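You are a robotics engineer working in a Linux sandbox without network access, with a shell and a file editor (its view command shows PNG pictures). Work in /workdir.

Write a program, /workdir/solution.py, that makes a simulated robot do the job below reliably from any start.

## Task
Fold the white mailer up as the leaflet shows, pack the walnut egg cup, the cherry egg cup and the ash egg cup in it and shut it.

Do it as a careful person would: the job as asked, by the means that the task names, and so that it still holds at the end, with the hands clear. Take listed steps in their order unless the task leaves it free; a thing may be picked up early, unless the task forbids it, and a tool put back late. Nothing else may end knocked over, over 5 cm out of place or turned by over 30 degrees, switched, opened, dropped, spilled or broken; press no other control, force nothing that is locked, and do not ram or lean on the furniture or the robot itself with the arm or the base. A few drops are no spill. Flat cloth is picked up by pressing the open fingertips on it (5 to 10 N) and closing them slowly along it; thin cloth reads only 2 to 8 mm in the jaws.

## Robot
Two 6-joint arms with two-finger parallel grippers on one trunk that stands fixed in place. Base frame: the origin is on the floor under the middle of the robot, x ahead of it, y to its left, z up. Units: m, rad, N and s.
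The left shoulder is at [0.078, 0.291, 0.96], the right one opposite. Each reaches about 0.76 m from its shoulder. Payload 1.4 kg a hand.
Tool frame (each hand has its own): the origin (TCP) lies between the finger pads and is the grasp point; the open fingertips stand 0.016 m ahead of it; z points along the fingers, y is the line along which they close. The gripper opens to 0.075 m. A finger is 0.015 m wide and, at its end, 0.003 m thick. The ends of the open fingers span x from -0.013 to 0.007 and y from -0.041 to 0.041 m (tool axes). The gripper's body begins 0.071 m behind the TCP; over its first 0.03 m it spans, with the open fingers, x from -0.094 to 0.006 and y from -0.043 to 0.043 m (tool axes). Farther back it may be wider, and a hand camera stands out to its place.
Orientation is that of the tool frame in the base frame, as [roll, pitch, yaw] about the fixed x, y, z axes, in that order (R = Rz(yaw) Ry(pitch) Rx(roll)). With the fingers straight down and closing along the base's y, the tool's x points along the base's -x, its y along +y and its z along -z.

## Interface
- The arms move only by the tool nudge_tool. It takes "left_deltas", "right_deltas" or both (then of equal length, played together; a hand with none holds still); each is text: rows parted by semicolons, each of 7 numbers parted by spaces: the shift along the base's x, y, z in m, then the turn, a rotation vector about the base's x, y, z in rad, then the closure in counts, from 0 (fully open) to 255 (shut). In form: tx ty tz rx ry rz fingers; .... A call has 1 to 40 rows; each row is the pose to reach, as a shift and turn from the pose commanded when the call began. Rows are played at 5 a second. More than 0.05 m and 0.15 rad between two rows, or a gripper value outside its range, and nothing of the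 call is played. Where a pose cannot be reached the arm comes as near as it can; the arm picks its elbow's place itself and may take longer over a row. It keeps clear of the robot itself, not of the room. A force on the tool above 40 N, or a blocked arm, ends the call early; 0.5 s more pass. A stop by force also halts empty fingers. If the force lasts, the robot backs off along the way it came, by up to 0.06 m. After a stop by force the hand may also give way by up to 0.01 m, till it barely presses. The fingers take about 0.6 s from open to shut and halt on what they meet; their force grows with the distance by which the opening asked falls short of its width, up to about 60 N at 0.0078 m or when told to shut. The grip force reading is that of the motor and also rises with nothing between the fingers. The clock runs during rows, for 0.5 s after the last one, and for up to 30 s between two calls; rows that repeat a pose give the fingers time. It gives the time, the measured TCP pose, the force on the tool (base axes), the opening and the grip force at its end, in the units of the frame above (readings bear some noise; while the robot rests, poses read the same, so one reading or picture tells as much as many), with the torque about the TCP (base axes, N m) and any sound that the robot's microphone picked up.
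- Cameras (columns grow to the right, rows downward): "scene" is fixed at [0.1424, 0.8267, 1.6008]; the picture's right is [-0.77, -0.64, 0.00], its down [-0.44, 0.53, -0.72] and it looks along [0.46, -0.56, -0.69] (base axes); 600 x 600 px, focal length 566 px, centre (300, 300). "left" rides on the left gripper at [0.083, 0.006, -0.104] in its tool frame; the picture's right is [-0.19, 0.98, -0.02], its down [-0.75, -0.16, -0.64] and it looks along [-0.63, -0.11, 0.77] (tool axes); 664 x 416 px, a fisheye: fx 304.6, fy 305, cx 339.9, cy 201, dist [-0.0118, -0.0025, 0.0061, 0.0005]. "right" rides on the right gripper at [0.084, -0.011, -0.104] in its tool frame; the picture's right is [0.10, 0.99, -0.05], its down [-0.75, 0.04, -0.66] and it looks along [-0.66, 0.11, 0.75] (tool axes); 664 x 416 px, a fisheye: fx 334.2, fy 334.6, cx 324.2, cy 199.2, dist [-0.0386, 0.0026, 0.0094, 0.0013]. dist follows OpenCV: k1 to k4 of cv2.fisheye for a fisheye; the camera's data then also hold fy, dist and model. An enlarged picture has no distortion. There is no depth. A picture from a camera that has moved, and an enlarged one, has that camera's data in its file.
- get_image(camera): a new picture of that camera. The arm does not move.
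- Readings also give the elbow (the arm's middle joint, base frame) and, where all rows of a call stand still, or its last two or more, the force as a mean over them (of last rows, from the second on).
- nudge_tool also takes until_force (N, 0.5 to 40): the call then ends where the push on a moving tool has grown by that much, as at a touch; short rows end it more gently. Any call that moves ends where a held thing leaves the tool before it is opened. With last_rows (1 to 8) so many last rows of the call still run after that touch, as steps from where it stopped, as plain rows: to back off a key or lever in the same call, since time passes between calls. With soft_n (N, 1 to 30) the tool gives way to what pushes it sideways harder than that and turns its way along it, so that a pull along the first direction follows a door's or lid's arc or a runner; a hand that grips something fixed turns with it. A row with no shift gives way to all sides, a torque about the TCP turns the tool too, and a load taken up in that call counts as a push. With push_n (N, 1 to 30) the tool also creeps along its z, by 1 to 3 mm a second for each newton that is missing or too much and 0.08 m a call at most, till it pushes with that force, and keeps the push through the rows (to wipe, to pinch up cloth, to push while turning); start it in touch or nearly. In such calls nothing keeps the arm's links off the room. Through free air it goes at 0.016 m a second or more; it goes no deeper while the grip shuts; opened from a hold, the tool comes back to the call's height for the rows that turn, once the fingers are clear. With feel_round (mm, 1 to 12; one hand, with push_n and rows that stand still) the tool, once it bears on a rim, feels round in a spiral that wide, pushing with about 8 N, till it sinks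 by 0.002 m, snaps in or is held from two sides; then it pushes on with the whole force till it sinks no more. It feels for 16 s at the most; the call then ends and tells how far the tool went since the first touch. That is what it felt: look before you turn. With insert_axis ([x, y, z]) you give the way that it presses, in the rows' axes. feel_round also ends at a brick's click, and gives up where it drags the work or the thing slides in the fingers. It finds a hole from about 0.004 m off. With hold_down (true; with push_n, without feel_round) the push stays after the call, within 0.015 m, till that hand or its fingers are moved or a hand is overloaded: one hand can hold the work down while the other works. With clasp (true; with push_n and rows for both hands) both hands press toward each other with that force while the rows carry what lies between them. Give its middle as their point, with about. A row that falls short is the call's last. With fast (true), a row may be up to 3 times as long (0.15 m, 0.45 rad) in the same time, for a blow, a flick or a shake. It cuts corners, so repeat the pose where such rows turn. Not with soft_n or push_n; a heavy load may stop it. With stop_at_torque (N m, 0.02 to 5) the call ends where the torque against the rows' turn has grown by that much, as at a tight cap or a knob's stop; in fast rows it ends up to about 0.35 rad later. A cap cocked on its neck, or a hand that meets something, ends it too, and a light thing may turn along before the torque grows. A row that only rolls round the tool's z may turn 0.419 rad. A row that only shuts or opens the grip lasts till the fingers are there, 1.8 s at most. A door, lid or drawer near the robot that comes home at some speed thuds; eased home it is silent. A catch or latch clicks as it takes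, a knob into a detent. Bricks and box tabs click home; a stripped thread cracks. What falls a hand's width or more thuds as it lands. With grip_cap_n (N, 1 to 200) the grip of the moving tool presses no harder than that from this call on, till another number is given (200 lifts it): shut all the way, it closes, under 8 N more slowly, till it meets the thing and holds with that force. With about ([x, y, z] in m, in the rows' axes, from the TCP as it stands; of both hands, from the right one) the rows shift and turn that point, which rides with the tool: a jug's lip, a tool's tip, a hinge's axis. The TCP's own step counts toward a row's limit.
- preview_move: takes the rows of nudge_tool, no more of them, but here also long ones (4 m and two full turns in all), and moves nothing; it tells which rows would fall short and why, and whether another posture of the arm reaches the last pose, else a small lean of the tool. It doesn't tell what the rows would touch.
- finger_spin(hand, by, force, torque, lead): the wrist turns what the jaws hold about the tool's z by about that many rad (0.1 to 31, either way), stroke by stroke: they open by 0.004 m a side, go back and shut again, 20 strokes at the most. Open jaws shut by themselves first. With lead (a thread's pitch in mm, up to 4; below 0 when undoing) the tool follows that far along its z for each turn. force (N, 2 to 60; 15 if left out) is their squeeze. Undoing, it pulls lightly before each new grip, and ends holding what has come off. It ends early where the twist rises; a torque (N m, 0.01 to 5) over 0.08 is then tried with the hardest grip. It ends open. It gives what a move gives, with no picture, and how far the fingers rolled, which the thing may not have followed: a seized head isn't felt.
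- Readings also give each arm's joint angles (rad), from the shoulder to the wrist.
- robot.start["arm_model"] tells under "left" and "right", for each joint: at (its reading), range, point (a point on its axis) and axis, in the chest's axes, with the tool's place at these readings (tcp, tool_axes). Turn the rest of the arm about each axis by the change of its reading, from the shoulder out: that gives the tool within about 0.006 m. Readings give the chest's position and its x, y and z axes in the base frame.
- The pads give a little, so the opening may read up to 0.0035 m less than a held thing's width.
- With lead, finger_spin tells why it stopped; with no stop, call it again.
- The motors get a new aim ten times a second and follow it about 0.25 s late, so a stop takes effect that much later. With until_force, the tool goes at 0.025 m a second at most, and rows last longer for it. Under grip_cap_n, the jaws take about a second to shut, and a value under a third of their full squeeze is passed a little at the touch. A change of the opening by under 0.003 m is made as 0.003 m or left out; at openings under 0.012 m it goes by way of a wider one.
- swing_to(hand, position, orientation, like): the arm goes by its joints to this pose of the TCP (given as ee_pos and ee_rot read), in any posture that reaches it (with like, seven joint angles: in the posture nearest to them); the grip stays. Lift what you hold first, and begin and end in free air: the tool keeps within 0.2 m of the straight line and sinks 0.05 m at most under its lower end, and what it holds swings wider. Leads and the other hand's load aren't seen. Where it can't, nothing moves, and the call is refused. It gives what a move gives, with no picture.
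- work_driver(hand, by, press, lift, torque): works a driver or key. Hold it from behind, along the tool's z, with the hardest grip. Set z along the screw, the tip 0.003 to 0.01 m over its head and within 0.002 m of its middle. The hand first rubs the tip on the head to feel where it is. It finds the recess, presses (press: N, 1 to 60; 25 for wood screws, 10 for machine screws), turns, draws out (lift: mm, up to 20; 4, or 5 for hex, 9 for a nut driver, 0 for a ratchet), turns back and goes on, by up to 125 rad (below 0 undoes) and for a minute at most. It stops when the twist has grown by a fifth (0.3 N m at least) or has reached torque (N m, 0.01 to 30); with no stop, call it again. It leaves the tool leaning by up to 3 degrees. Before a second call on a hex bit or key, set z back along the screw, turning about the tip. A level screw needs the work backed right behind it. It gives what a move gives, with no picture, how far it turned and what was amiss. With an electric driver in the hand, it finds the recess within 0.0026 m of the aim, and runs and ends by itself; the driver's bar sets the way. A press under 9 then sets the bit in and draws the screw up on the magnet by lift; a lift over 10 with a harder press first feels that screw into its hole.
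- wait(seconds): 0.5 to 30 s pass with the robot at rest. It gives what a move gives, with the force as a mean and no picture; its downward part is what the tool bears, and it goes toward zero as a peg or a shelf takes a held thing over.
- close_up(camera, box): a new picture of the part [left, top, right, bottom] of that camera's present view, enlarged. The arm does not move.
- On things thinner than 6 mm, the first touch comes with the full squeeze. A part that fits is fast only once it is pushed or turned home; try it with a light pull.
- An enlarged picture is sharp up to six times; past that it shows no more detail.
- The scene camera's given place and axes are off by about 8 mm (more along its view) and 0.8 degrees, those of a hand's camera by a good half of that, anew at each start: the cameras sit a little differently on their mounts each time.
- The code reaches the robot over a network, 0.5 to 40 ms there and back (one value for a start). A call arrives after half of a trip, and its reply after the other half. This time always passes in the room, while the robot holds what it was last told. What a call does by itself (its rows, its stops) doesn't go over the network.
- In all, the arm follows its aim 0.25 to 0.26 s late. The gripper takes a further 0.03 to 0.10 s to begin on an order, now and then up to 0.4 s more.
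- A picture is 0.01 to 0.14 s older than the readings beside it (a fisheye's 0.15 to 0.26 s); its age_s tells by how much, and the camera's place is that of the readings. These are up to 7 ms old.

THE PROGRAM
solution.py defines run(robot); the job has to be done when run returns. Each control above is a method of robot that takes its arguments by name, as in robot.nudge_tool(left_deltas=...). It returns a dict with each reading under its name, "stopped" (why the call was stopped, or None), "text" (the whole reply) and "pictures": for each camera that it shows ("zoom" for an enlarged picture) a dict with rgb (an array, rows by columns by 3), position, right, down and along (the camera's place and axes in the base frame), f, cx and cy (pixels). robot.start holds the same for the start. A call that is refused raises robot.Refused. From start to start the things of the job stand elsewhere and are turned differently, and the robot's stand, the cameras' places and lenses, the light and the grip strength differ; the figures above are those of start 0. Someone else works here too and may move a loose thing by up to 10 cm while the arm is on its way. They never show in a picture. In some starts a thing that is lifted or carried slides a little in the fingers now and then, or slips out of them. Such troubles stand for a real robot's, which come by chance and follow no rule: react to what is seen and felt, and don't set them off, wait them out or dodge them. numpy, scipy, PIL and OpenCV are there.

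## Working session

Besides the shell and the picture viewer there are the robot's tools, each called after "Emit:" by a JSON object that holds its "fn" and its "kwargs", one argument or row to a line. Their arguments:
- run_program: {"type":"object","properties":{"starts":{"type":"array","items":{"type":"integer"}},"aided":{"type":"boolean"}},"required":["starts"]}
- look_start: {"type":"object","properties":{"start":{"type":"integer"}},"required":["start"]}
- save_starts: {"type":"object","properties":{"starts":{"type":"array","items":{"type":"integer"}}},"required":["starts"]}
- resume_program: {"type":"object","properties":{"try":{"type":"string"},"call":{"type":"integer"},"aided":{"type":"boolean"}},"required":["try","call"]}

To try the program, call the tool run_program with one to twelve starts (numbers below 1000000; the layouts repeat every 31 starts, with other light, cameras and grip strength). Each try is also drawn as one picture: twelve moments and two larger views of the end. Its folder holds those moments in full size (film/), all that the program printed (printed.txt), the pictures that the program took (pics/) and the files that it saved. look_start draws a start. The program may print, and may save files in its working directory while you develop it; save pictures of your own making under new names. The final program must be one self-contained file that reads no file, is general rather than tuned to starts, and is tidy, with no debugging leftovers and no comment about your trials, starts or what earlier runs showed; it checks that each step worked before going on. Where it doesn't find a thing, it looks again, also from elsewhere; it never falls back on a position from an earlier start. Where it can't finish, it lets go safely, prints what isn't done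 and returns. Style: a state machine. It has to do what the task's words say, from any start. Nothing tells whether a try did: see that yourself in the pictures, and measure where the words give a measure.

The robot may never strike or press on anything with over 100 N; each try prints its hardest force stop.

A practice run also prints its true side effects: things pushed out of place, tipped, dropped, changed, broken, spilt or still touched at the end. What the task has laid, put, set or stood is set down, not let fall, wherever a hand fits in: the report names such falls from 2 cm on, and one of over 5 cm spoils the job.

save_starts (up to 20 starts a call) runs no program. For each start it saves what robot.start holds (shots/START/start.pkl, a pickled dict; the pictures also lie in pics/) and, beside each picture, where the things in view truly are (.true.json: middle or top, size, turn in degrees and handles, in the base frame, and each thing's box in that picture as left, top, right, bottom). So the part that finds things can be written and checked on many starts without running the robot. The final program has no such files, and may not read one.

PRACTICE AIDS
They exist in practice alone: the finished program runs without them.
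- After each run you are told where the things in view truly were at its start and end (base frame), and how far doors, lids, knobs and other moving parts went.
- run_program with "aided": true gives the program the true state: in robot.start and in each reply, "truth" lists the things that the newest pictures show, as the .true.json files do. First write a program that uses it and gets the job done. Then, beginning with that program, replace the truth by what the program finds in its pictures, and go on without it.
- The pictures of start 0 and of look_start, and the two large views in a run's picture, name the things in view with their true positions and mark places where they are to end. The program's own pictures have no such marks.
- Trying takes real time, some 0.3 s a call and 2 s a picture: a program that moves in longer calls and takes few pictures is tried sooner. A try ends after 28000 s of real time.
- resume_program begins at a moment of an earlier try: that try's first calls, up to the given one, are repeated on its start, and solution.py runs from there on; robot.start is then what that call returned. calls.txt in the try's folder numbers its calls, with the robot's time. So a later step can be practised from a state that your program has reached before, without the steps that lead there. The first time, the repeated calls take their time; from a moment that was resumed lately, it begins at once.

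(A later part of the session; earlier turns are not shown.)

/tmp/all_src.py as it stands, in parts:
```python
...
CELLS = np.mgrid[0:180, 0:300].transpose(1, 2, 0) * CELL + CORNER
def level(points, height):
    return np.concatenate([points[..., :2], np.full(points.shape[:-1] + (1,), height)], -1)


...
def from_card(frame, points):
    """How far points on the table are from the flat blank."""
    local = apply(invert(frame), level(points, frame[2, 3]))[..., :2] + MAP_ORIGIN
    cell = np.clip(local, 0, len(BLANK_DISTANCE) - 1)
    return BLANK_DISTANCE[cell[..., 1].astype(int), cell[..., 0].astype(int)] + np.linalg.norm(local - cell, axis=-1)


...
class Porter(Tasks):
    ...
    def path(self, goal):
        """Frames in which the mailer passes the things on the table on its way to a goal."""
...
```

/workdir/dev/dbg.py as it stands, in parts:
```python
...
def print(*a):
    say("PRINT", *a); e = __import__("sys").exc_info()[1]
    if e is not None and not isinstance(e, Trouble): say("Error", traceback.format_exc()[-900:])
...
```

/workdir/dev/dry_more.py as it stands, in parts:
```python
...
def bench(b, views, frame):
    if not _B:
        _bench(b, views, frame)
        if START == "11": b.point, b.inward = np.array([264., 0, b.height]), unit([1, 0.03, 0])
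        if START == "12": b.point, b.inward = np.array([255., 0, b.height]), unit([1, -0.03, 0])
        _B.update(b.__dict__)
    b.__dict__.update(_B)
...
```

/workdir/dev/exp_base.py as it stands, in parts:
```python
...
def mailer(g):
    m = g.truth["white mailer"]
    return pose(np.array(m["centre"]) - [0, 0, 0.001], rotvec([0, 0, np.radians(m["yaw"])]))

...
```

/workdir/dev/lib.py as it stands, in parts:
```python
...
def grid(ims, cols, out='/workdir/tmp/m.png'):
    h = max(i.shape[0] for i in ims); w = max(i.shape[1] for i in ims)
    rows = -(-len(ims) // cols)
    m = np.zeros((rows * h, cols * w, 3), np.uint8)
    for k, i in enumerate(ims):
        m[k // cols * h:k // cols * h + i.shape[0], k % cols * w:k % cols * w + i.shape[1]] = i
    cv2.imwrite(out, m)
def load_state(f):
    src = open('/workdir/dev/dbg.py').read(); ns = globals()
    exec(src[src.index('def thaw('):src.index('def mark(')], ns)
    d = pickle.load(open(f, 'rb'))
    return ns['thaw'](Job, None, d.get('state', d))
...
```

```bash
cd /workdir && cat runs/073_start62/out.txt | cut -c1-220 | head -30; ls runs/073_start62 runs/073_start62/pics; cat dev/dbg.py | head -150
```

```text
[1] look s 0.98x577 0.2s box=[493 183 739],-94,0 est=[496.1 171.6 723.3],-93.9 
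=== MARK survey t=15 real=16 call 3
PRINT survey: the left hand finds no place to look from
PRINT survey: the left hand finds no place to look from
PRINT survey: the left hand finds no place to look from
PRINT survey: the left hand finds no place to look from
PRINT Not done: survey, clear cups, fold front, fold back, fold ears, fold walls, fold wings, fold tuck, pack, shut, check lid, leave
=== MARK end call 3
runs/073_start62:
calls.txt
film
film.png
out.txt
pics
printed.txt
solution.py
state_3.pkl
v001s.jpg
v001s.pkl

runs/073_start62/pics:
000_left.json
000_left.png
000_right.json
000_right.png
000_scene.json
000_scene.png
001_scene.json
001_scene.png
# ---- development harness
import pickle, time, os, builtins, traceback
np.set_printoptions(precision=1, suppress=True, linewidth=200)
_out = open("out.txt", "w")
def say(*a): builtins.print(*a, file=_out, flush=True)
LONG = {"front": "front wall", "back": "back wall", "lid": "lid", "tuck": "tuck flap"}
for _s in SIDES: LONG.update({_s + " front ear": _s + " front ear", _s + " back ear": _s + " back ear", _s + " outer": _s + " outer wall", _s + " top": _s + " wall top", _s + " inner": _s + " inner wall", _s + " wing": _s + " lid wing"})
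def short(n): return n if " " not in n else "".join(w[0] for w in n.split())
class Spy:
    def __init__(self, robot):
        self.r, self.start, self.Refused, self.n, self.last, self.truth, self.age = robot, robot.start, robot.Refused, 0, robot.start, {}, {}
        self.moved = 0
    def note(self, r):
        for t in r.get("truth") or []:
            n = t["name"].replace("white mailer ", ""); self.truth[n] = t; self.age[n] = self.n
    def __getattr__(self, name):
        def call(**kw):
            r = getattr(self.r, name)(**kw); self.n += 1; self.last = r; self.note(r); self.moved = self.moved if name in ("get_image", "close_up") else self.n
            odd = [l[-170:] for l in r["text"].split("\n") if any(w in l for w in ("reach", "sound", "heard", "click", "thud", "stopped", "blocked"))]
            if odd: say("   !!", self.n, *odd)
            return r
        return call
def tell(g, tag="", side=None):
    r = g.robot; m = r.truth.get("white mailer"); f = g.mailer.frame; s = ""
    if side:
        a = g.arms[side]; s = f"{side[0]} tip={apply(invert(f) @ a.tool(), TIP)} aim={apply(invert(f) @ a.aimed(), TIP)} F={(f[:3,:3].T @ a.force).round(0)} o={a.opening:.0f} "
    if m: s += f"box={(np.array(m['centre']) * 1000).round().astype(int)},{m['yaw']:.0f},{m['tilt']} "
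    if not side: s += f"est={f[:3,3]},{g.mailer.yaw():.1f} "
    for n in NAMES[1:]:
        t = r.truth.get(LONG[n]); fresh = t is not None and r.age[LONG[n]] >= r.moved; e = g.mailer.angles[n]
        key = (round(t['now']) if fresh else None, None if side else round(e))
        old = g.__dict__.setdefault("told", {}).get(n, (0, 0))
        if any(k is not None and abs(k - o) > 1 for k, o in zip(key, old)) or (fresh and not side and abs(t['now'] - e) > 3):
            s += f" {short(n)}=" + (f"{t['now']:.0f}" if fresh else "?") + ("" if side else f"/{e:.0f}" + (f"~{g.doubt[n]:.0f}" if g.doubt[n] > 2 else ""))
            g.told[n] = tuple(o if k is None else k for k, o in zip(key, old))
    say(f"[{r.n}] {tag} {s}")
def overlay(view, mailer, name):
    im = cv2.resize(view.rgb[:, :, ::-1].astype(np.uint8), None, fx=1, fy=1)
    o = Outline(view, mailer)
    for p, w in zip(o.pixel, o.found()):
        cv2.circle(im, tuple(np.round(p * 8).astype(int)), 6, (0, 200, 0) if w > .4 else (0, 0, 255), -1, cv2.LINE_AA, 3)
    cv2.imwrite(name + ".jpg", im, [cv2.IMWRITE_JPEG_QUALITY, 92])
_fit = Rig.fit
def _spy_fit(self, camera, view, *a):
    name = f"v{self.robot.n:03d}{camera[0]}"
    pickle.dump(dict(camera=camera, view={k: (v.astype(np.uint8) if k == "rgb" else v) for k, v in view.__dict__.items() if k not in ("pale", "soft")}, state=freeze(self), truth=self.robot.truth, age={k: self.robot.n - v for k, v in self.robot.age.items()}), open(name + ".pkl", "wb"))
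    if CHEAT: cheat(self)
    t0 = time.time(); fit = _fit(self, camera, view, *a)
    overlay(view, self.mailer, name)
    tell(self, f"look {camera[0]} " + (f"{fit.found.mean():.2f}x{len(fit.found)}" if fit else "FAILED") + f" {time.time()-t0:.1f}s")
    return fit
Rig.fit = _spy_fit
def freeze(g):
    d = {k: v for k, v in g.__dict__.items() if k not in ("robot", "arms", "belief", "mailer", "heard", "bench", "album")}
    d["bench"] = g.bench and {k: v for k, v in g.bench.__dict__.items() if k != "free"}
    d["first_pictures"] = {c: {**p, "rgb": np.shape(p["rgb"])} for c, p in g.first_pictures.items()}
    return dict(rest=d, mean=g.belief.mean, cover=g.belief.cover, angles=g.mailer.angles,
                arms={s: {k: v for k, v in a.__dict__.items() if k not in ("chain", "nominal")} for s, a in g.arms.items()},
                chains={s: a.nominal.__dict__ for s, a in g.arms.items()})
def thaw(cls, robot, d):
    g = cls.__new__(cls); g.last_cup = None; g.cups = []; g.packed = []; g.rivals = []; g.__dict__.update(d["rest"]); g.robot, g.heard, g.belief, g.arms = robot, "", Belief(), {}
    g.belief.mean, g.belief.cover = d["mean"].copy(), d["cover"].copy(); g.mailer = Mailer(g.belief.frame(), d["angles"])
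    for s in SIDES:
        a = g.arms[s] = Arm.__new__(Arm); a.lost = a.laden = False; a.__dict__.update(d["arms"][s]); a.nominal = Chain.__new__(Chain); a.nominal.__dict__.update(d["chains"][s])
    b = g.bench = Bench.__new__(Bench); g.album = []
    b.__dict__.update(d["rest"].get("bench") or dict(height=746., point=np.array([275., 0, 746]), inward=unit([1, -.08, 0]), taken=(CELLS[..., 0] > 590) & (np.abs(CELLS[..., 1] - 70) > 165)))
    b.free = ndimage.distance_transform_edt(~b.taken) * CELL
    g.recalibrate()
    g.first_pictures = {c: {**p, "rgb": np.zeros(p["rgb"], np.uint8)} for c, p in g.first_pictures.items()}
    return g
def mark(g, tag):
    pickle.dump(freeze(g), open(f"state_{g.robot.n}.pkl", "wb")); say(f"=== MARK {tag} call {g.robot.n}")
def zoom(g, radius=190, height=50):
    v = View(g.first_pictures["scene"]); v.camera = moved(v.given, g.belief["scene"]); p = g.mailer.frame[:3, 3] + Z * height
    c = v.project(p); h = v.focal[0] * radius / np.linalg.norm(p - v.camera[:3, 3]); c = np.clip(c, h, 600 - h)
    pic = g.robot.close_up(camera="scene", box=[int(c[0] - h), int(c[1] - h), int(c[0] + h), int(c[1] + h)])["pictures"]["zoom"]
    cv2.imwrite(f"z{g.robot.n:03d}.jpg", np.asarray(pic["rgb"])[:, :, ::-1])
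    return pic

_plans = Hands.plans
def _spy_plans(self, side, motion, options, others=None, count=1):
    t0 = time.time(); r = _plans(self, side, motion, options, others, count)
    if VERBOSE: say("     plan", side[0], [(round(p.margin), tuple(o for o in p.option if not isinstance(o, np.ndarray))) for p in r[:2]], f"{time.time()-t0:.1f}s")
    return r
Hands.plans = _spy_plans
VERBOSE = True
CHEAT = False
def stepwise(g, side, keys, tag="", first=0):
    for i, k in enumerate(keys):
        if i < first: continue
        g.move(side, *([kk.way for kk in keys[:i + 1]] if i == first else [k.way])); tell(g, f"{tag}{i}", side)
def run(robot):
    spy = Spy(robot)
    if RESUME:
        import base64, zlib
        g = thaw(Job, spy, pickle.loads(zlib.decompress(base64.b64decode(RESUME[1])))); spy.n = RESUME[0]
    else:
        g = Job(spy)
    spy.note(robot.start)
    try:
        experiment(g)
    except Exception:
        say('\n'.join(l[:170] for l in traceback.format_exc().split('\n') if '^^' not in l and '~~' not in l)[-900:])
    try: mark(g, "end")
    except Exception as e: say("no mark", e)
def cheat(g):
    r = g.robot
    g.expect({n: r.truth[LONG[n]]["now"] for n in NAMES[1:] if LONG[n] in r.truth and r.age[LONG[n]] >= r.moved}, 1.0)
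def peek(g, side, radius=200):
    g.belief.loosen(3, 2); pic = zoom(g, radius); v = g.view(side); cheat(g); g.fit(side, v); cheat(g)
def ang(g, *names):
    """true angles of some creases, by zooming on them until they are listed"""
    out = []
    for n in names:
        r = g.robot
        if r.age.get(LONG[n], -9) < r.moved:
            v = View(g.first_pictures["scene"]); v.camera = moved(v.given, g.belief["scene"])
            c = v.project(apply(g.mailer.placement(n), [*PANELS[n].outline.mean(0), 0]))
            r.close_up(camera="scene", box=[int(c[0] - 14), int(c[1] - 14), int(c[0] + 14), int(c[1] + 14)])
        for cam in SIDES:
            if r.age.get(LONG[n], -9) < r.moved: r.get_image(camera=cam)
        out.append(f"{short(n)}={r.truth[LONG[n]]['now']:.0f}" if r.age.get(LONG[n], -9) >= r.moved else short(n) + "=?")
    return " ".join(out)
def why(g, side, keys, others=None):
    arm = g.arms[side]; out = []
    for way, m, t in keys:
        q = arm.nominal.guess(way.pose); lim = arm.nominal.limits
        sl = np.minimum(q - lim[:, 0], lim[:, 1] - q); sl[2] = min(sl[2], q[2] - .6); p = g.posture(side, way.pose)
        if p is None: out.append(f"j{sl.argmin()}:{np.degrees(sl.min()):.0f}!"); continue
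        b = arm.chain.balls(p, way.gap); body = b[b[:, 3] > 9]
        v = dict(table=(body[:, 2] - body[:, 3]).min() - g.mailer.frame[2, 3], plat=g.elbow_room(b), things=g.bench.gap(b), cups=ball_gap(b, g.cup_balls()), card=m.gap(b, t), arm=ball_gap(b, others) if others is not None else 99)
        n = min(v, key=v.get); out.append(f"{n} {v[n]:.0f}")
    return ", ".join(out)
def snap(g, side, name): cv2.imwrite(name + ".jpg", np.asarray(g.robot.get_image(camera=side)["pictures"][side]["rgb"])[:, :, ::-1])
def closeup(g, side, point, radius, name):
    v = g.view(side); p = apply(g.mailer.frame, point); c = v.project(p); h = v.focal[0] * radius / np.linalg.norm(p - v.camera[:3, 3])
    pic = g.robot.close_up(camera=side, box=[int(c[0] - 1.6 * h), int(c[1] - h), int(c[0] + 1.6 * h), int(c[1] + h)])["pictures"]["zoom"]
    cv2.imwrite(name + ".jpg", np.asarray(pic["rgb"])[:, :, ::-1], [cv2.IMWRITE_JPEG_QUALITY, 95])

def print(*a):
    say("PRINT", *a); e = __import__("sys").exc_info()[1]
    if e is not None and not isinstance(e, Trouble): say("Error", traceback.format_exc()[-900:])
VERBOSE = False
T0 = time.time()
STOP = None
class Stop(BaseException): pass
def _wrap(name):
    f = getattr(Job, name)
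    def step(self):
        if self.__dict__.get("state") != name:
```

```bash
cd /workdir && cat src/50_rig.py; sed -n 150,200p dev/dbg.py; cat dev/lib.py dev/full.py dev/t.py tmp/ed.py
```

```text
# ---------------------------------------------------------------- the robot

class Trouble(Exception):
    """A step did not work out."""


Way = namedtuple("Way", "pose gap force pace", defaults=(0.0, (0, 0, 0), 8.0))
TOUCHED = (3, 1.5), (12, 6), (45, 12)


class Belief:
    """A Kalman filter over the arms' errors, the scene camera's error and the mailer's place (x, y, z, yaw)."""
    PARTS = {"left": slice(0, 54), "right": slice(54, 108), "scene": slice(108, 114), "mailer": slice(114, 118)}
    PASSING = np.array([0.004, 0.002, 0.002, 0.004, 0.004, 0.004])

    def __init__(self):
        def twists(shift, angle):
            return [shift] * 3 + [angle] * 3
        arm = [0.044] * 6 + list(self.PASSING) + twists(5.5, 0.011) + twists(1.1, 0.005) * 5 + twists(1.5, 0.006)
        self.mean = np.zeros(118)
        self.cover = np.diag(np.square(arm * 2 + twists(18, 0.014) + [60, 60, 60, 0.06]))

    def __getitem__(self, part):
        return self.mean[self.PARTS[part]]

    def frame(self):
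        return pose(self["mailer"][:3], rotvec(Z * self["mailer"][3]))

    def put(self, frame):
        self["mailer"][:] = [*frame[:3, 3], np.arctan2(frame[1, 0], frame[0, 0])]

    def loosen(self, shift, degrees):
        part = self.PARTS["mailer"]
        self.cover[part, part] += np.diag([shift, shift, 0, np.radians(degrees)]) ** 2

    def travelled(self, side, distance):
        """An arm's passing errors are forgotten as its joints move."""
        index = self.PARTS[side].start + np.arange(6, 12)
        kept = np.exp(-distance / 0.3)
        self.mean[index] *= kept
        self.cover[index] *= kept
        self.cover[:, index] *= kept
        self.cover[index, index] += (1 - kept ** 2) * self.PASSING ** 2

    def expect(self, camera, sensitivity, pivot, held=False):
        """How the state moves a camera against the mailer, and the spread of that motion."""
        model = np.zeros((6, len(self.mean)))
        model[:, self.PARTS[camera]] = sensitivity
        model[:, self.PARTS["mailer"]] = -lever(np.eye(3), self["mailer"][:3], pivot)[:, [0, 1, 2, 5]]
        rocking = lever(np.eye(3), self["mailer"][:3], pivot) * [0.5, 0.5, 0.5, 0.004, 0.004, 0.002]
        rocking[:, 2:5] *= 4 if held else 1
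        return model, model @ self.cover @ model.T + rocking @ rocking.T

    def update(self, model, spread, step, cover):
        gain = self.cover @ model.T @ np.linalg.inv(spread)
        self.mean += gain @ step
        self.cover -= gain @ (spread - cover) @ gain.T
        self.cover = (self.cover + self.cover.T) / 2


class Arm:
    """One arm's readings, its last command and its calibrated kinematics."""
    STIFFNESS = np.array([80, 80, 80, 10, 10, 10]) * 1000.0
    FRICTION = np.array([0.0025, 0.0055, 0.004, 0.0035, 0.004, 0.004])

    def __init__(self, start, side):
        self.side = side
        self.nominal = self.chain = Chain(start, side)
        self.take(start)
        self.mount = invert(self.read) @ View(start["pictures"][side]).given
        self.sent, self.aim, self.seen_at = self.read, self.q, self.q
        self.sag, self.drag, self.push = np.zeros(6), np.zeros(6), np.zeros(3)
        self.gap, self.lost, self.laden = OPEN, False, False

    def take(self, reply):
        turned = Rotation.from_euler("xyz", reply[self.side + "_ee_rot"]).as_matrix()
        self.read = pose(np.array(reply[self.side + "_ee_pos"]) * 1000, turned)
        self.joints = list(reply[self.side + "_joint angles"])
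        self.q = np.array(self.joints)[Chain.JOINTS]
        self.opening = reply[self.side + "_opening"] * 1000
        self.force = np.array(reply[self.side + "_contact_force"])

    def lose_track(self, pushing):
        """A call was cut short: the command is guessed from where the arm stands."""
        self.aim, self.push, self.lost = self.q, self.push * pushing, True
        self.sent = self.nominal.forward(self.q + self.give(self.q, self.push))[0]

    def tool(self):
        return self.chain.forward(self.q)[0]

    def aimed(self):
        return self.chain.forward(self.aim)[0]

    def astray(self):
        return np.linalg.norm(apply(self.tool(), TIP) - apply(self.aimed(), TIP))

    def balls(self, q=None, gap=None):
        """Balls that cover the arm and a cup in its jaws."""
        q, gap = (self.q, self.opening) if q is None else (q, gap)
        balls = self.chain.balls(q, gap)
        return np.vstack([balls, CUP_BALLS + [*apply(self.chain.forward(q)[0], PAD) - CUP_GRIP * Z, 0]]) if self.laden else balls

    def give(self, q, push):
        """How far the soft joints yield while the fingertips push with a force."""
        tool, jacobian, _ = self.chain.forward(q)
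        return jacobian.T @ np.r_[push, np.cross(tool[:3, :3] @ TIP, push)] / self.STIFFNESS

    def rows(self, ways, each=0):
        """Joint angles, gap and fingertip force, five times a second, on straight lines through the ways."""
        rows, q, last, gap, push = [], self.aim, self.aimed(), self.gap, self.push
        for way in ways:
            step, more = difference(way.pose, last), np.array(way.force) - push
            size = np.linalg.norm(step[:3]) + 3 * np.linalg.norm(more)
            count = each or int(np.ceil(max(size / way.pace, np.linalg.norm(step[3:]) / min(0.1, way.pace / 70), 1)))
            for k in range(1, count + 1):
                q, miss = self.chain.inverse(moved(last, step * k / count), q)
                if miss > 6:
                    raise Trouble(f"the {self.side} arm can't reach")
                rows.append((q, way.gap, push + more * k / count))
            rows += rows[-1:] * (4 if gap and not way.gap else 0)
            last, gap, push = way.pose, way.gap, np.array(way.force, float)
        return rows

    def order(self, rows):
        """The rows as text, allowing for the joints' give, friction and sag."""
        lines, origin, last = [], self.sent, self.sent
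        for q, self.gap, self.push in rows:
            load = self.give(q, self.push)
            self.drag = np.clip(self.drag + (q - self.aim) / 2, -self.FRICTION, self.FRICTION)
            self.aim = q
            step = difference(self.nominal.forward(np.clip(q + load + self.drag + self.sag, *self.chain.limits.T))[0], last)
            last = moved(last, step / max(1, np.linalg.norm(step[:3]) / 49, np.linalg.norm(step[3:]) / 0.145))
            step = difference(last, origin) * [0.001, 0.001, 0.001, 1, 1, 1]
            lines.append(" ".join(f"{v:.5f}" for v in step) + f" {int(round(255 * (1 - self.gap / OPEN)))}")
        self.sent = last
        return ";".join(lines)


class Rig:
    """Moves the arms, takes pictures and keeps track of the mailer."""

    def __init__(self, robot):
        self.robot = robot
        self.arms = {side: Arm(robot.start, side) for side in SIDES}
        self.belief = Belief()
        self.mailer = None
        self.doubt, self.rivals = dict.fromkeys(NAMES[1:], 0.3), []
        self.bench, self.cups, self.packed, self.album = None, [], [], []
        self.heard = ""
        self.first_pictures = robot.start["pictures"]
        self.random = np.random.default_rng(1)
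        self.holding, self.seated = {}, set()
        self.caution = 45.0

    def play(self, rows, **options):
        """Plays rows for one or both arms; tells whether they all ran. Card that slides out of the jaws doesn't end them."""
        count, first = max(map(len, rows.values())), 0
        while first < count:
            orders = {side + "_deltas": self.arms[side].order((part + part[-1:] * count)[first:min(first + 40, count)])
                      for side, part in rows.items()}
            reply = self.note(self.robot.nudge_tool(**orders, **options))
            for side in rows:
                if reply["stopped"] or side + " hand out of reach" in reply["text"]:
                    self.arms[side].lose_track(pushing=not reply["stopped"])
            slid = re.search(r"row (\d+).*held thing left", reply["text"])
            if slid and not any(arm.laden for arm in self.arms.values()):
                first += int(slid[1])
            elif reply["stopped"] or "hand out of reach" in reply["text"]:
                return False
            else:
                first += 40
        return True

    def note(self, reply):
        self.heard += reply["text"]
        for arm in self.arms.values():
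            arm.take(reply)
        return reply

    def wait(self, seconds):
        self.note(self.robot.wait(seconds=seconds))

    def regain_track(self, side):
        """In free air: commands an absolute pose, so that the arm's command is known again."""
        arm = self.arms[side]
        try:
            self.note(self.robot.swing_to(hand=side, position=list(arm.sent[:3, 3] / 1000), like=arm.joints,
                                          orientation=list(Rotation.from_matrix(arm.sent[:3, :3]).as_euler("xyz"))))
            arm.lost = False
        except self.robot.Refused:
            pass

    def move(self, side, *ways, **options):
        return self.play({side: self.arms[side].rows(ways)}, **options)

    def settle(self, side, within=2.2):
        """In free air: learns the arm's sag until it rests where it is aimed."""
        arm = self.arms[side]
        for _ in range(2):
            if arm.astray() < within:
                break
            arm.sag = np.clip(arm.sag + 0.8 * (arm.aim - arm.q), -0.04, 0.04)
            self.play({side: [(arm.aim, arm.gap, arm.push)]})

    def view(self, camera, picture=None):
        """A new picture, with the camera put where it is believed to be."""
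        view = View(picture or self.robot.get_image(camera=camera)["pictures"][camera])
        if camera == "scene":
            where = moved(view.given, self.belief["scene"])
        else:
            arm = self.arms[camera]
            self.belief.travelled(camera, np.linalg.norm(arm.q - arm.seen_at))
            arm.seen_at = arm.q
            self.recalibrate()
            where = arm.tool() @ arm.mount
        view.put(where, np.vstack([self.cup_balls()] + [arm.balls() + [0, 0, 0, 0.6 * self.caution * (side != camera)]
                                                        for side, arm in self.arms.items()]))
        return view

    def recalibrate(self):
        for side, arm in self.arms.items():
            arm.chain = arm.nominal.adjusted(self.belief[side].reshape(9, 6))

    def fit(self, camera, view, slides=((0, 0), (12, 6), (45, 12))):
        """Finds the mailer in a view and learns from it; gives the fit, or None. It may have slid as slides say."""
        if camera == "scene":
            pivot, sensitivity = view.camera[:3, 3], np.eye(6)
        else:
            arm = self.arms[camera]
            pivot, sensitivity = arm.tool()[:3, 3], arm.chain.sensitivity(arm.q)
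        tries = []
        self.expect(self.locked(), LOCKED)
        for slide, rival in itertools.product(slides, [{}] + self.rivals):
            belief = copy.deepcopy(self.belief)
            belief.loosen(*slide)
            model, spread = belief.expect(camera, sensitivity, pivot, bool(self.holding))
            fit = Fit(copy.copy(view), self.mailer.folded(rival), pivot, spread, self.doubt)
            if fit.solve():
                belief.update(model, spread, fit.step, fit.cover[:6, :6])
                tries.append((fit.evidence - 1.5 * slide[1], fit, belief, slide))
            if rival == ([{}] + self.rivals)[-1] and any(entry[1].found.mean() > 0.84 for entry in tries):
                break
        if not tries:
            return None
        _, fit, self.belief, slide = max(tries, key=lambda entry: entry[0])
        self.recalibrate()
        view.camera = self.belief.frame() @ invert(fit.mailer.frame) @ fit.view.camera
        self.mailer = Mailer(self.belief.frame(), fit.mailer.angles)
        if self.caution:
            self.album = self.album * (slide[0] < 20) + [(view, invert(self.mailer.frame) @ view.camera)]
        else:
            self.bench.height = self.mailer.frame[2, 3]
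        self.doubt = dict(zip(NAMES[1:], np.maximum(np.degrees(np.sqrt(np.diag(fit.cover)[6:])), 0.3)))
        return fit

    def look(self, camera):
        return self.fit(camera, self.view(camera))

    def locked(self):
        """The creases that finished side walls hold fast."""
        angles = {"front": 90.0, "back": 90.0} if len(self.seated) == 2 else {}
        for side in self.seated:
            angles |= side_wall(side) | {side + " front ear": 90.0, side + " back ear": 90.0}
        return angles

    def loose(self, name):
        return not (self.mailer.lies(name) or name in self.locked() or self.mailer.angles["lid"] > 80)

    def locate(self, camera):
        """Looks where the mailer is now that it has been touched."""
        self.doubt = {name: np.hypot(doubt, 1.5 if self.loose(name) else 0.2) for name, doubt in self.doubt.items()}
        view = self.view(camera, self.enlarged() if camera == "scene" else None)
        return self.fit(camera, view, TOUCHED)

    def enlarged(self):
        """The part of the scene camera's picture that should show the mailer."""
        view, middle = View(self.first_pictures["scene"]), apply(self.mailer.frame, [0, 50, 30])
        view.camera = moved(view.given, self.belief["scene"])
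        half = view.focal[0] * 290 / np.linalg.norm(middle - view.camera[:3, 3])
        centre = np.clip(view.project(middle), half, len(view.rgb) - half)
        return self.robot.close_up(camera="scene", box=[int(v) for v in (*(centre - half), *(centre + half))])["pictures"]["zoom"]

    def expect(self, angles, doubt):
        self.mailer = self.mailer.folded(angles)
        self.doubt.update(dict.fromkeys(angles, doubt))

    def intend(self, angles, doubt):
        """Notes how the next motion should leave some creases; that it leaves them alone is a rival guess."""
        self.rivals = [{name: self.mailer.angles[name] for name in angles} | rival for rival in self.rivals or [{}]]
        self.expect(angles, doubt)

    def rests_at(self, frame, shift, degrees):
        """The mailer has been moved along the table to about this frame."""
        self.belief.put(pose([*frame[:2, 3], self.mailer.frame[2, 3]], frame[:3, :3]))
        self.belief.loosen(shift, degrees)
        self.mailer = Mailer(self.belief.frame(), self.mailer.angles)

    def elbow_room(self, balls):
        """How far an arm stays from the robot's platform."""
        return (np.linalg.norm(np.maximum(balls[:, [0, 2]] - PLATFORM, 0), axis=1) - balls[:, 3]).min()

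    def room(self, balls):
        """How far an arm stays from the table, the robot's platform and the things around."""
        body = balls[balls[:, 3] > 9]
        gap = (body[:, 2] - body[:, 3]).min() - self.mailer.frame[2, 3]
        return min(gap, self.elbow_room(balls), self.bench.gap(balls) - self.caution, ball_gap(balls, self.cup_balls()))

    def cup_balls(self):
        """Balls round the cups; none once all are safe in the mailer."""
        feet = self.cups + [apply(self.mailer.frame, foot) for foot in self.packed if len(self.packed) < 3]
        return np.reshape([CUP_BALLS + [*foot, 0] for foot in feet], (-1, 4))

    def route(self, side, goal, gap):
        """Rows through free air to the joint angles goal."""
        arm = self.arms[side]
        other = self.arms[OTHER[side]].balls()

        def clearance(q):
            balls = arm.balls(q, max(gap, arm.gap, arm.opening))
            return min(self.room(balls), (balls[:, 2] - balls[:, 3]).min() - self.mailer.frame[2, 3] - 5,
                       ball_gap(balls, other) - 8, self.mailer.gap(balls))

        def line(a, b):
            count = int(np.ceil(max(np.abs(b - a) @ [17, 15, 13, 9, 7, 5] / 1.4, np.abs(b - a).max() / 0.1, 1)))
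            return [a + (b - a) * (k + 1) / count for k in range(count)]

        @functools.cache
        def lifted(end, height, outward):
            q = (arm.aim, goal)[end]
            tool = arm.chain.forward(q)[0]
            back = np.interp(tool[0, 3], [250, 550], [0, 0.6]) * max(height, outward)
            return arm.chain.inverse(shifted(tool, [-back, -SIGN[side] * outward, height]), q, 0.05)[0]

        need = min(22, clearance(arm.aim) - 2, clearance(goal) - 2)
        if arm.laden:
            with contextlib.suppress(Trouble):
                rows = arm.rows([Way(arm.chain.forward(goal)[0], gap, pace=22)])
                if all(clearance(row[0]) > need for row in rows):
                    return rows
        detours = sorted(itertools.product((0, 50, 110, 180), (0, 80, 180), repeat=2), key=sum)
        for least, (a, b, c, d) in itertools.product((need, min(need, 9), min(need - 3, 2)), detours):
            stops = [arm.aim, lifted(0, a, b), lifted(1, c, d), goal]
            path = [q for p, n in zip(stops, stops[1:]) if n is goal or np.abs(n - p).max() > 1e-3 for q in line(p, n)]
            if all(clearance(q) > least for q in path[2::4] + path):
                return [(q, max(gap, arm.gap * (k < len(path) - 4)), np.zeros(3)) for k, q in enumerate(path)]
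        raise Trouble(f"no free way for the {side} arm")

    def travel(self, side, goal, gap):
        for _ in range(2):
            if self.play({side: self.route(side, goal, gap)}):
                if self.arms[side].lost or self.arms[side].astray() > 9:
                    self.regain_track(side)
                return
        raise Trouble(f"the {side} arm was stopped on its way")

    def posture(self, side, tool, margin=0.06):
        """Joint angles for a tool pose, well inside the arm's range, or None."""
        arm = self.arms[side]
        near = arm.nominal.guess(tool)
        if np.abs(near - np.clip(near, *arm.chain.limits.T)).max() > 0.2:
            return None
        q, miss = arm.chain.inverse(tool, near, margin)
        return q if miss < 0.5 and q[2] > 0.62 else None


        if self.__dict__.get("state") != name:
            self.state = name
            if self.mailer: mark(self, f"{name} t={self.robot.last.get('t', 0):.0f} real={time.time() - T0:.0f}")
        elif not self.caution: pickle.dump(freeze(self), open(f"state_{self.robot.n}.pkl", "wb")); say("--", name, self.robot.n)
        if name == STOP: raise Stop()
        return f(self)
    setattr(Job, name, step)
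for _n in Job.STEPS: _wrap(_n)
def fr(f): return None if f is None else f"({f[0,3]:.0f},{f[1,3]:.0f},{Mailer(f).yaw():.0f})"
def _spy(cls, name, show):
    f = getattr(cls, name)
    def call(self, *a, **k):
        t0 = time.time(); r = f(self, *a, **k); s = show(self, r, *a)
        if s: say(f"  {name} {s} {time.time() - t0:.0f}s")
        return r
    setattr(cls, name, call)
_spy(Porter, "best_place", lambda g, r, frames, tasks: r[1] is not g.mailer.frame and f"{r[0]:.0f} {fr(r[1])}")
_spy(Porter, "drag_plans", lambda g, r, frames, sides: r and f"{len(frames)} {fr(frames[0])}->{fr(frames[-1])} {[p.option for p in r.values()]}")
_spy(Porter, "carry", lambda g, r, frames: f"{r} {fr(g.mailer.frame)}")
def true_cups(g): return " ".join(f"{(np.array(t['centre']) * 1000).round().astype(int)}" + (f"tilt{t['tilt']}" if t['tilt'] > 3 else "") for n, t in g.robot.truth.items() if n.endswith("cup") and "centre" in t)
_spy(Porter, "search_cups", lambda g, r: f"{[c[:2].round().astype(int).tolist() for c in g.cups]} true {true_cups(g)} edge {g.bench.point[0]:.0f},{g.bench.inward[1] * 57.3:.1f}")
_spy(Porter, "move_cup", lambda g, r, *a: f"-> {[c[:2].round().astype(int).tolist() for c in g.cups[-1:] + g.packed]} true {true_cups(g)}")
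_fc = find_cups
def find_cups(views, *a):
    r = _fc(views, *a); v = views[0]; im = v.rgb[:, :, ::-1].astype(np.uint8)
    for sc, f in r[:5]:
        c = tuple(np.round(v.project(f + CUP_HEIGHT * Z)).astype(int)); cv2.circle(im, c, 2, (0, 255, 0), -1); cv2.putText(im, f"{sc:.2f}", c, 0, .45, (0, 255, 255))
    cv2.imwrite(f"c{G.robot.n:03d}.jpg", im); say("   cups", G.robot.n, [round(float(x[0]), 2) for x in r[:4]])
    pickle.dump(dict(view={k: (x.astype(np.uint8) if k == "rgb" else x) for k, x in v.__dict__.items() if k not in ("pale", "soft")}, state=freeze(G), truth=G.robot.truth, box=a[1:]), open(f"c{G.robot.n:03d}.pkl", "wb"))
    return r
def experiment(g):
    global G; G = g
    if RESUME: g.tries[g.state] -= 1
    try: g.work(g.__dict__.get("state", "find_mailer"))
    except Stop: pass
def trace(*names, pics=()):
    _play = Rig.play
    def play(self, rows, **k):
        r = _play(self, rows, **k); play.n += 1
        for s in rows: tell(self, f"#{play.n} " + ang(self, *names), s)
        if play.n in pics: zoom(self, 230)
        return r
    play.n = 0; Rig.play = play
def once(name):
    f = getattr(Job, name)
    def g(self, *a, **k): f(self, *a, **k); raise Stop()
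    setattr(Job, name, g)
"""offline access to the modules in src/"""
import sys, json, pickle, glob, os, re
open('/tmp/all_src.py', 'w').write("".join(open(_f).read() for _f in sorted(glob.glob('/workdir/src/*.py'))))
exec(compile(open('/tmp/all_src.py').read(), '/tmp/all_src.py', 'exec'))
np.set_printoptions(precision=2, suppress=True, linewidth=200)
def picture(f):
    f = f.replace('.png', '')
    c = json.load(open(f + '.json'))
    c['rgb'] = cv2.imread(f + '.png')[:, :, ::-1].copy()
    return c
def reading(r, s): return pose(np.array(r[s + '_ee_pos']) * 1000, Rotation.from_euler('xyz', r[s + '_ee_rot']).as_matrix())
def draw(view, mailer, scale=1, reach=3):
    im = cv2.resize(view.rgb[:, :, ::-1].astype(np.uint8), None, fx=scale, fy=scale, interpolation=cv2.INTER_CUBIC)
    o = Outline(view, mailer)
    if len(o.index):
        d, w = o.measure(reach)
        for p, dd, ww in zip(o.pixel, d, w):
            cv2.circle(im, tuple(np.round(((p + .5) * scale - .5) * 8).astype(int)), 8, (0, 200, 0) if ww > .5 and abs(dd) < 1.5 else (0, 0, 255), -1, cv2.LINE_AA, 3)
    return im
def grid(ims, cols, out='/workdir/tmp/m.png'):
    h = max(i.shape[0] for i in ims); w = max(i.shape[1] for i in ims)
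    rows = -(-len(ims) // cols)
    m = np.zeros((rows * h, cols * w, 3), np.uint8)
    for k, i in enumerate(ims):
        m[k // cols * h:k // cols * h + i.shape[0], k % cols * w:k % cols * w + i.shape[1]] = i
    cv2.imwrite(out, m)
def load_state(f):
    src = open('/workdir/dev/dbg.py').read(); ns = globals()
    exec(src[src.index('def thaw('):src.index('def mark(')], ns)
    d = pickle.load(open(f, 'rb'))
    return ns['thaw'](Job, None, d.get('state', d))
LONG = {"front": "front wall", "back": "back wall", "lid": "lid", "tuck": "tuck flap"}
for _s in SIDES: LONG.update({_s + " front ear": _s + " front ear", _s + " back ear": _s + " back ear", _s + " outer": _s + " outer wall", _s + " top": _s + " wall top", _s + " inner": _s + " inner wall", _s + " wing": _s + " lid wing"})
def short(n): return n if " " not in n else "".join(w[0] for w in n.split())
def unpack(d):
    v = View.__new__(View); v.__dict__.update(d); v.rgb = v.rgb.astype(np.float32)
    v.soft = cv2.GaussianBlur(v.rgb, (0, 0), 0.6); v.pale = cv2.GaussianBlur(0.7 * v.rgb[..., 2] + 0.3 * v.rgb[..., 1], (0, 0), 0.6); return v
def case(f):
    d = pickle.load(open(f, 'rb')); g = load_state(f)
    true = {n: d['truth'][LONG[n]]['now'] for n in NAMES[1:] if LONG[n] in d['truth'] and d['age'][LONG[n]] <= 1}
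    return g, d['camera'], unpack(d['view']), true, d['truth'].get('white mailer')
def label(im, t): cv2.putText(im, t, (4, 14), 0, 0.5, (0, 255, 255), 1, cv2.LINE_AA); return im
_src = open('/workdir/dev/dbg.py').read(); exec(_src[_src.index('def why('):_src.index('def snap(')]); exec(_src[_src.index('def fr(f)'):_src.index('def _spy(cls')])
def last_state(d): return load_state(max(glob.glob(d + '/state_*.pkl'), key=os.path.getmtime))
STOP = "fold_ears"
_f = Hands.follow
def follow(g, side, keys, **o):
    if side == "right" and len(keys) == 5 and keys[0].way.gap == 0 and keys[-1].mailer.angles["back"] > 140:
        for k in keys:
            _f(g, side, [k]); tell(g, f"{k.mailer.angles['back']:.0f} " + ang(g, "back", "lid", "right wing"), side); snap(g, side, f"s{g.robot.n}")
    else: _f(g, side, keys, **o)
Hands.follow = follow
def sub(f, a, b):
    import glob
    f = glob.glob(f'/workdir/src/{f}*')[0] if isinstance(f, int) else f
    s = open(f).read(); assert s.count(a) == 1, (f, a, s.count(a)); open(f, 'w').write(s.replace(a, b, 1))
def cut(f, a, b, new):
    import glob
    f = glob.glob(f'/workdir/src/{f}*')[0] if isinstance(f, int) else f
    s = open(f).read(); i = s.index(a); j = s.index(b, i + 1) if b else len(s); open(f, 'w').write(s[:i] + new + s[j:])
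```

```bash
cd /workdir && cat > tmp/b1.py <<'E'
import sys; sys.path.insert(0,'/workdir/dev')
from lib import *
ims=[]
for r in ("073_start62","073_start76"):
    g=load_state(f'/workdir/runs/{r}/state_3.pkl')
    im=cv2.imread(f'/workdir/runs/{r}/v001s.jpg')
    t=(g.bench.taken*255).astype(np.uint8)[::-1,::-1]
    t=cv2.cvtColor(cv2.resize(t,None,fx=2,fy=2,interpolation=0),cv2.COLOR_GRAY2BGR)
    c=(from_card(g.mailer.frame,level(CELLS,0))==0)[::-1,::-1]
    t[cv2.resize(c.astype(np.uint8),None,fx=2,fy=2,interpolation=0)>0]=(0,160,0)
    print(g.bench.point,g.bench.inward)
    ims+=[im,t]
grid(ims,2)
E
OMP_NUM_THREADS=1 python3 tmp/b1.py
```

```text
[156.    0.  723.3] [1.   0.01 0.  ]
[165.     0.   749.91] [1.   0.01 0.  ]
```

View /workdir/tmp/m.png

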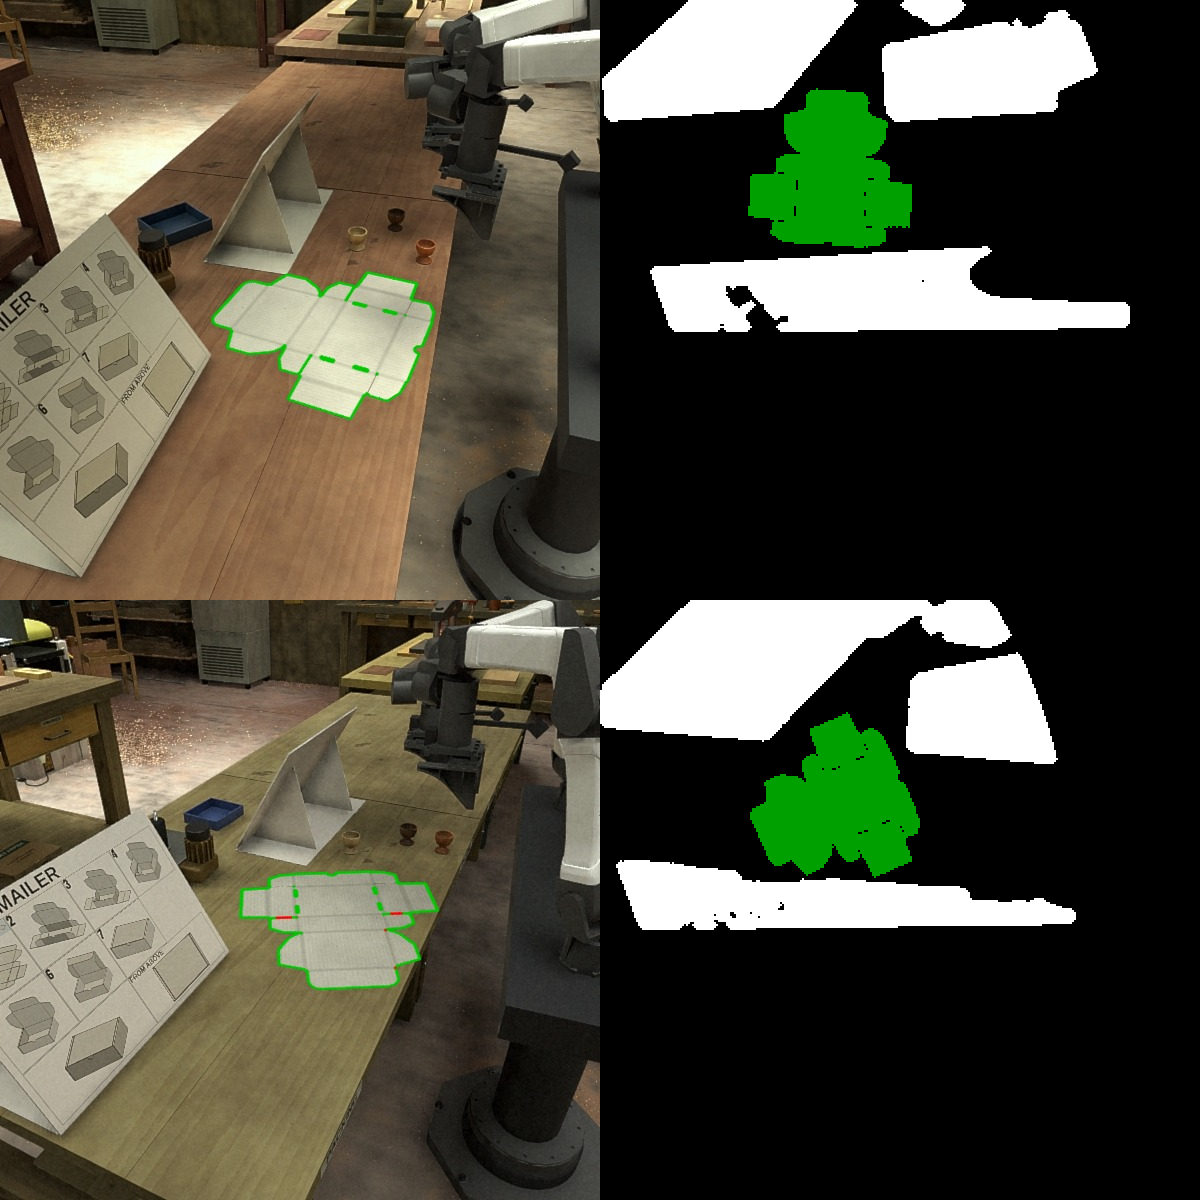

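```bash
cd /workdir && sed -n 1,110p src/40_view.py; grep -n PLATFORM src/*.py; ls shots
```

```text
# ---------------------------------------------------------------- pictures

LOCKED = 0.1


class View:
    """A picture with its camera (axes: right, down, along) and the balls that may hide things from it."""

    def __init__(self, picture):
        self.rgb = np.asarray(picture["rgb"], np.float32)
        self.soft = cv2.GaussianBlur(self.rgb, (0, 0), 0.6)
        self.pale = self.soft @ np.float32([0, 0.3, 0.7])
        turned = Rotation.from_matrix(np.column_stack([picture[k] for k in ("right", "down", "along")])).as_matrix()
        self.given = pose(np.array(picture["position"]) * 1000, turned)
        self.camera = self.given
        self.focal = np.array([picture["f"], picture.get("fy") or picture["f"]])
        self.centre = np.array([picture["cx"], picture["cy"]]) - 0.5
        self.lens = picture["dist"] if picture.get("model") == "fisheye" else None
        self.balls = np.zeros((0, 4))

    def put(self, camera, balls):
        self.camera = camera
        balls = np.vstack([balls, SHOULDERS])
        self.balls = balls[np.linalg.norm(balls[:, :3] - camera[:3, 3], axis=1) > 60] + [0, 0, 0, 5]

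    def bend(self, angle):
        return angle * (1 + sum(k * angle ** (2 * i + 2) for i, k in enumerate(self.lens)))

    def project(self, points):
        d = apply(invert(self.camera), points)
        if self.lens is None:
            return self.centre + self.focal * d[..., :2] / np.maximum(d[..., 2:], 1)
        off = np.maximum(np.linalg.norm(d[..., :2], axis=-1, keepdims=True), 1e-9)
        return self.centre + self.focal * d[..., :2] / off * self.bend(np.minimum(np.arctan2(off, d[..., 2:]), 1.4))

    def rays(self, pixels):
        d = (np.asarray(pixels, float) - self.centre) / self.focal
        off = np.maximum(np.linalg.norm(d, axis=-1, keepdims=True), 1e-9)
        angle = np.arctan(off)
        if self.lens is not None:
            angle = off
            for _ in range(6):
                angle = angle + 0.8 * (off - self.bend(np.minimum(angle, 1.4)))
        return np.concatenate([d / off * np.sin(angle), np.cos(angle)], -1) @ self.camera[:3, :3].T

    def sample(self, picture, pixels):
        if not pixels.size:
            return np.zeros(pixels.shape[:-1] + picture.shape[2:])
        flat = pixels.reshape(-1, pixels.shape[-2], 2).astype(np.float32)
        values = cv2.remap(picture, flat[..., 0], flat[..., 1], cv2.INTER_LINEAR, borderMode=cv2.BORDER_REPLICATE)
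        return values.reshape(pixels.shape[:-1] + picture.shape[2:])

    def shows(self, points):
        """Which points lie in the picture and not behind the robot."""
        pixels = self.project(points)
        inside = ((pixels > 3) & (pixels < np.array(self.rgb.shape[1::-1]) - 4)).all(-1)
        if self.lens is not None:
            inside &= np.linalg.norm(pixels - self.centre, axis=-1) < 0.47 * self.rgb.shape[1]
        sight, balls = points - self.camera[:3, 3], self.balls[:, :3] - self.camera[:3, 3]
        if self.camera[2, 3] > PLATFORM[1]:
            share = np.maximum(PLATFORM[1] - points[..., 2], 0) / np.maximum(-sight[..., 2], 1)
            inside &= (points[..., 0] - share * sight[..., 0] > PLATFORM[0]) | (points[..., 1] - share * sight[..., 1] > 550)
        along = unit(sight) @ balls.T
        hidden = ((balls ** 2).sum(1) - along ** 2 < self.balls[:, 3] ** 2) & (along > 0)
        return inside & ~(hidden & (along < np.linalg.norm(sight, axis=-1)[..., None] + 5)).any(-1)


def find_fingertip(view, point):
    """The pixel of a dark fingertip's end, near where point should show against something pale; or None."""
    x, y = np.round(view.project(point)).astype(int) - 36
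    patch = cv2.resize(view.pale[y:y + 80, x:x + 72], None, fx=4, fy=4, interpolation=cv2.INTER_CUBIC)
    dark, pale = np.percentile(patch, [2, 70])
    parts, count = ndimage.label(ndimage.binary_opening(patch < (dark + pale) / 2, iterations=3))
    sizes = [(parts == k).sum() * (parts[-4] == k).any() for k in range(1, count + 1)]
    if pale < 1.6 * dark or not any(sizes):
        return None
    rows, columns = np.nonzero(parts == 1 + np.argmax(sizes))
    end = np.array([columns[rows < rows.min() + 4].mean() + 0.5, rows.min()])
    return end / 4 - 0.5 + (x, y) if rows.min() > 8 else None


class Outline:
    """The mailer's edges that a view should show as a step in colour or shade."""

    def __init__(self, view, mailer, chosen=None):
        placed, eye = mailer.placements(), view.camera[:3, 3]
        index = np.flatnonzero(np.ones(len(EDGE_PANEL)) if chosen is None else chosen[EDGE_PANEL])
        panel = EDGE_PANEL[index]
        turns = placed[panel, :3, :3]
        point = place(placed, panel, EDGE_POINT[index])
        out, normal = np.einsum("nij,nj->ni", turns, EDGE_OUT[index]), turns[:, :, 2]
        along = np.cross(normal, out)
        sight, far = unit(point - eye), np.linalg.norm(point - eye, axis=1)
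        facing = -(sight * normal).sum(1)
        aside = unit(np.cross(sight, along))
        aside *= np.sign((aside * out).sum(1))[:, None]
        within = cast(placed, eye, unit(point - 1.2 * aside - eye)).min(0)
        beyond = cast(placed, eye, unit(point + 2 * aside - eye))
        face, next_face = normal * np.sign(facing)[:, None], placed[beyond.argmin(0), :3, 2]
        next_face *= -np.sign((sight * next_face).sum(1))[:, None]
        free, shaded = np.isinf(beyond.min(0)), (face * next_face).sum(1) < 0.8
        overlap = EDGE_CUT[index] & (shaded | ((sight * out).sum(1) < -0.25)) & (beyond.min(0) > far - 3)
        ridge = ~EDGE_CUT[index] & shaded & ((next_face * out).sum(1) > 0)
        keep = (np.abs(facing) > 0.12) & (np.abs(within - far) < 2 + 1.3 / np.maximum(np.abs(facing), 0.12))
        keep &= free | overlap | ridge
        keep[keep] = view.shows(point[keep])
        self.index, self.panel, self.free, self.aside = index[keep], panel[keep], free[keep], aside[keep]
        self.facing = np.abs(facing[keep])
        rim = np.where(EDGE_CUT[index, None], face, np.where(free[:, None], aside, face + out))
        self.point = (point + rim * CARD / 2)[keep]
src/20_chain.py:6:PLATFORM = 165, 900
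src/40_view.py:60:        if self.camera[2, 3] > PLATFORM[1]:
src/40_view.py:61:            share = np.maximum(PLATFORM[1] - points[..., 2], 0) / np.maximum(-sight[..., 2], 1)
src/40_view.py:62:            inside &= (points[..., 0] - share * sight[..., 0] > PLATFORM[0]) | (points[..., 1] - share * sight[..., 1] > 550)
src/50_rig.py:300:        return (np.linalg.norm(np.maximum(balls[:, [0, 2]] - PLATFORM, 0), axis=1) - balls[:, 3]).min()
0
1
10
11
12
13
14
15
2
3
4
5
6
7
8
9
```

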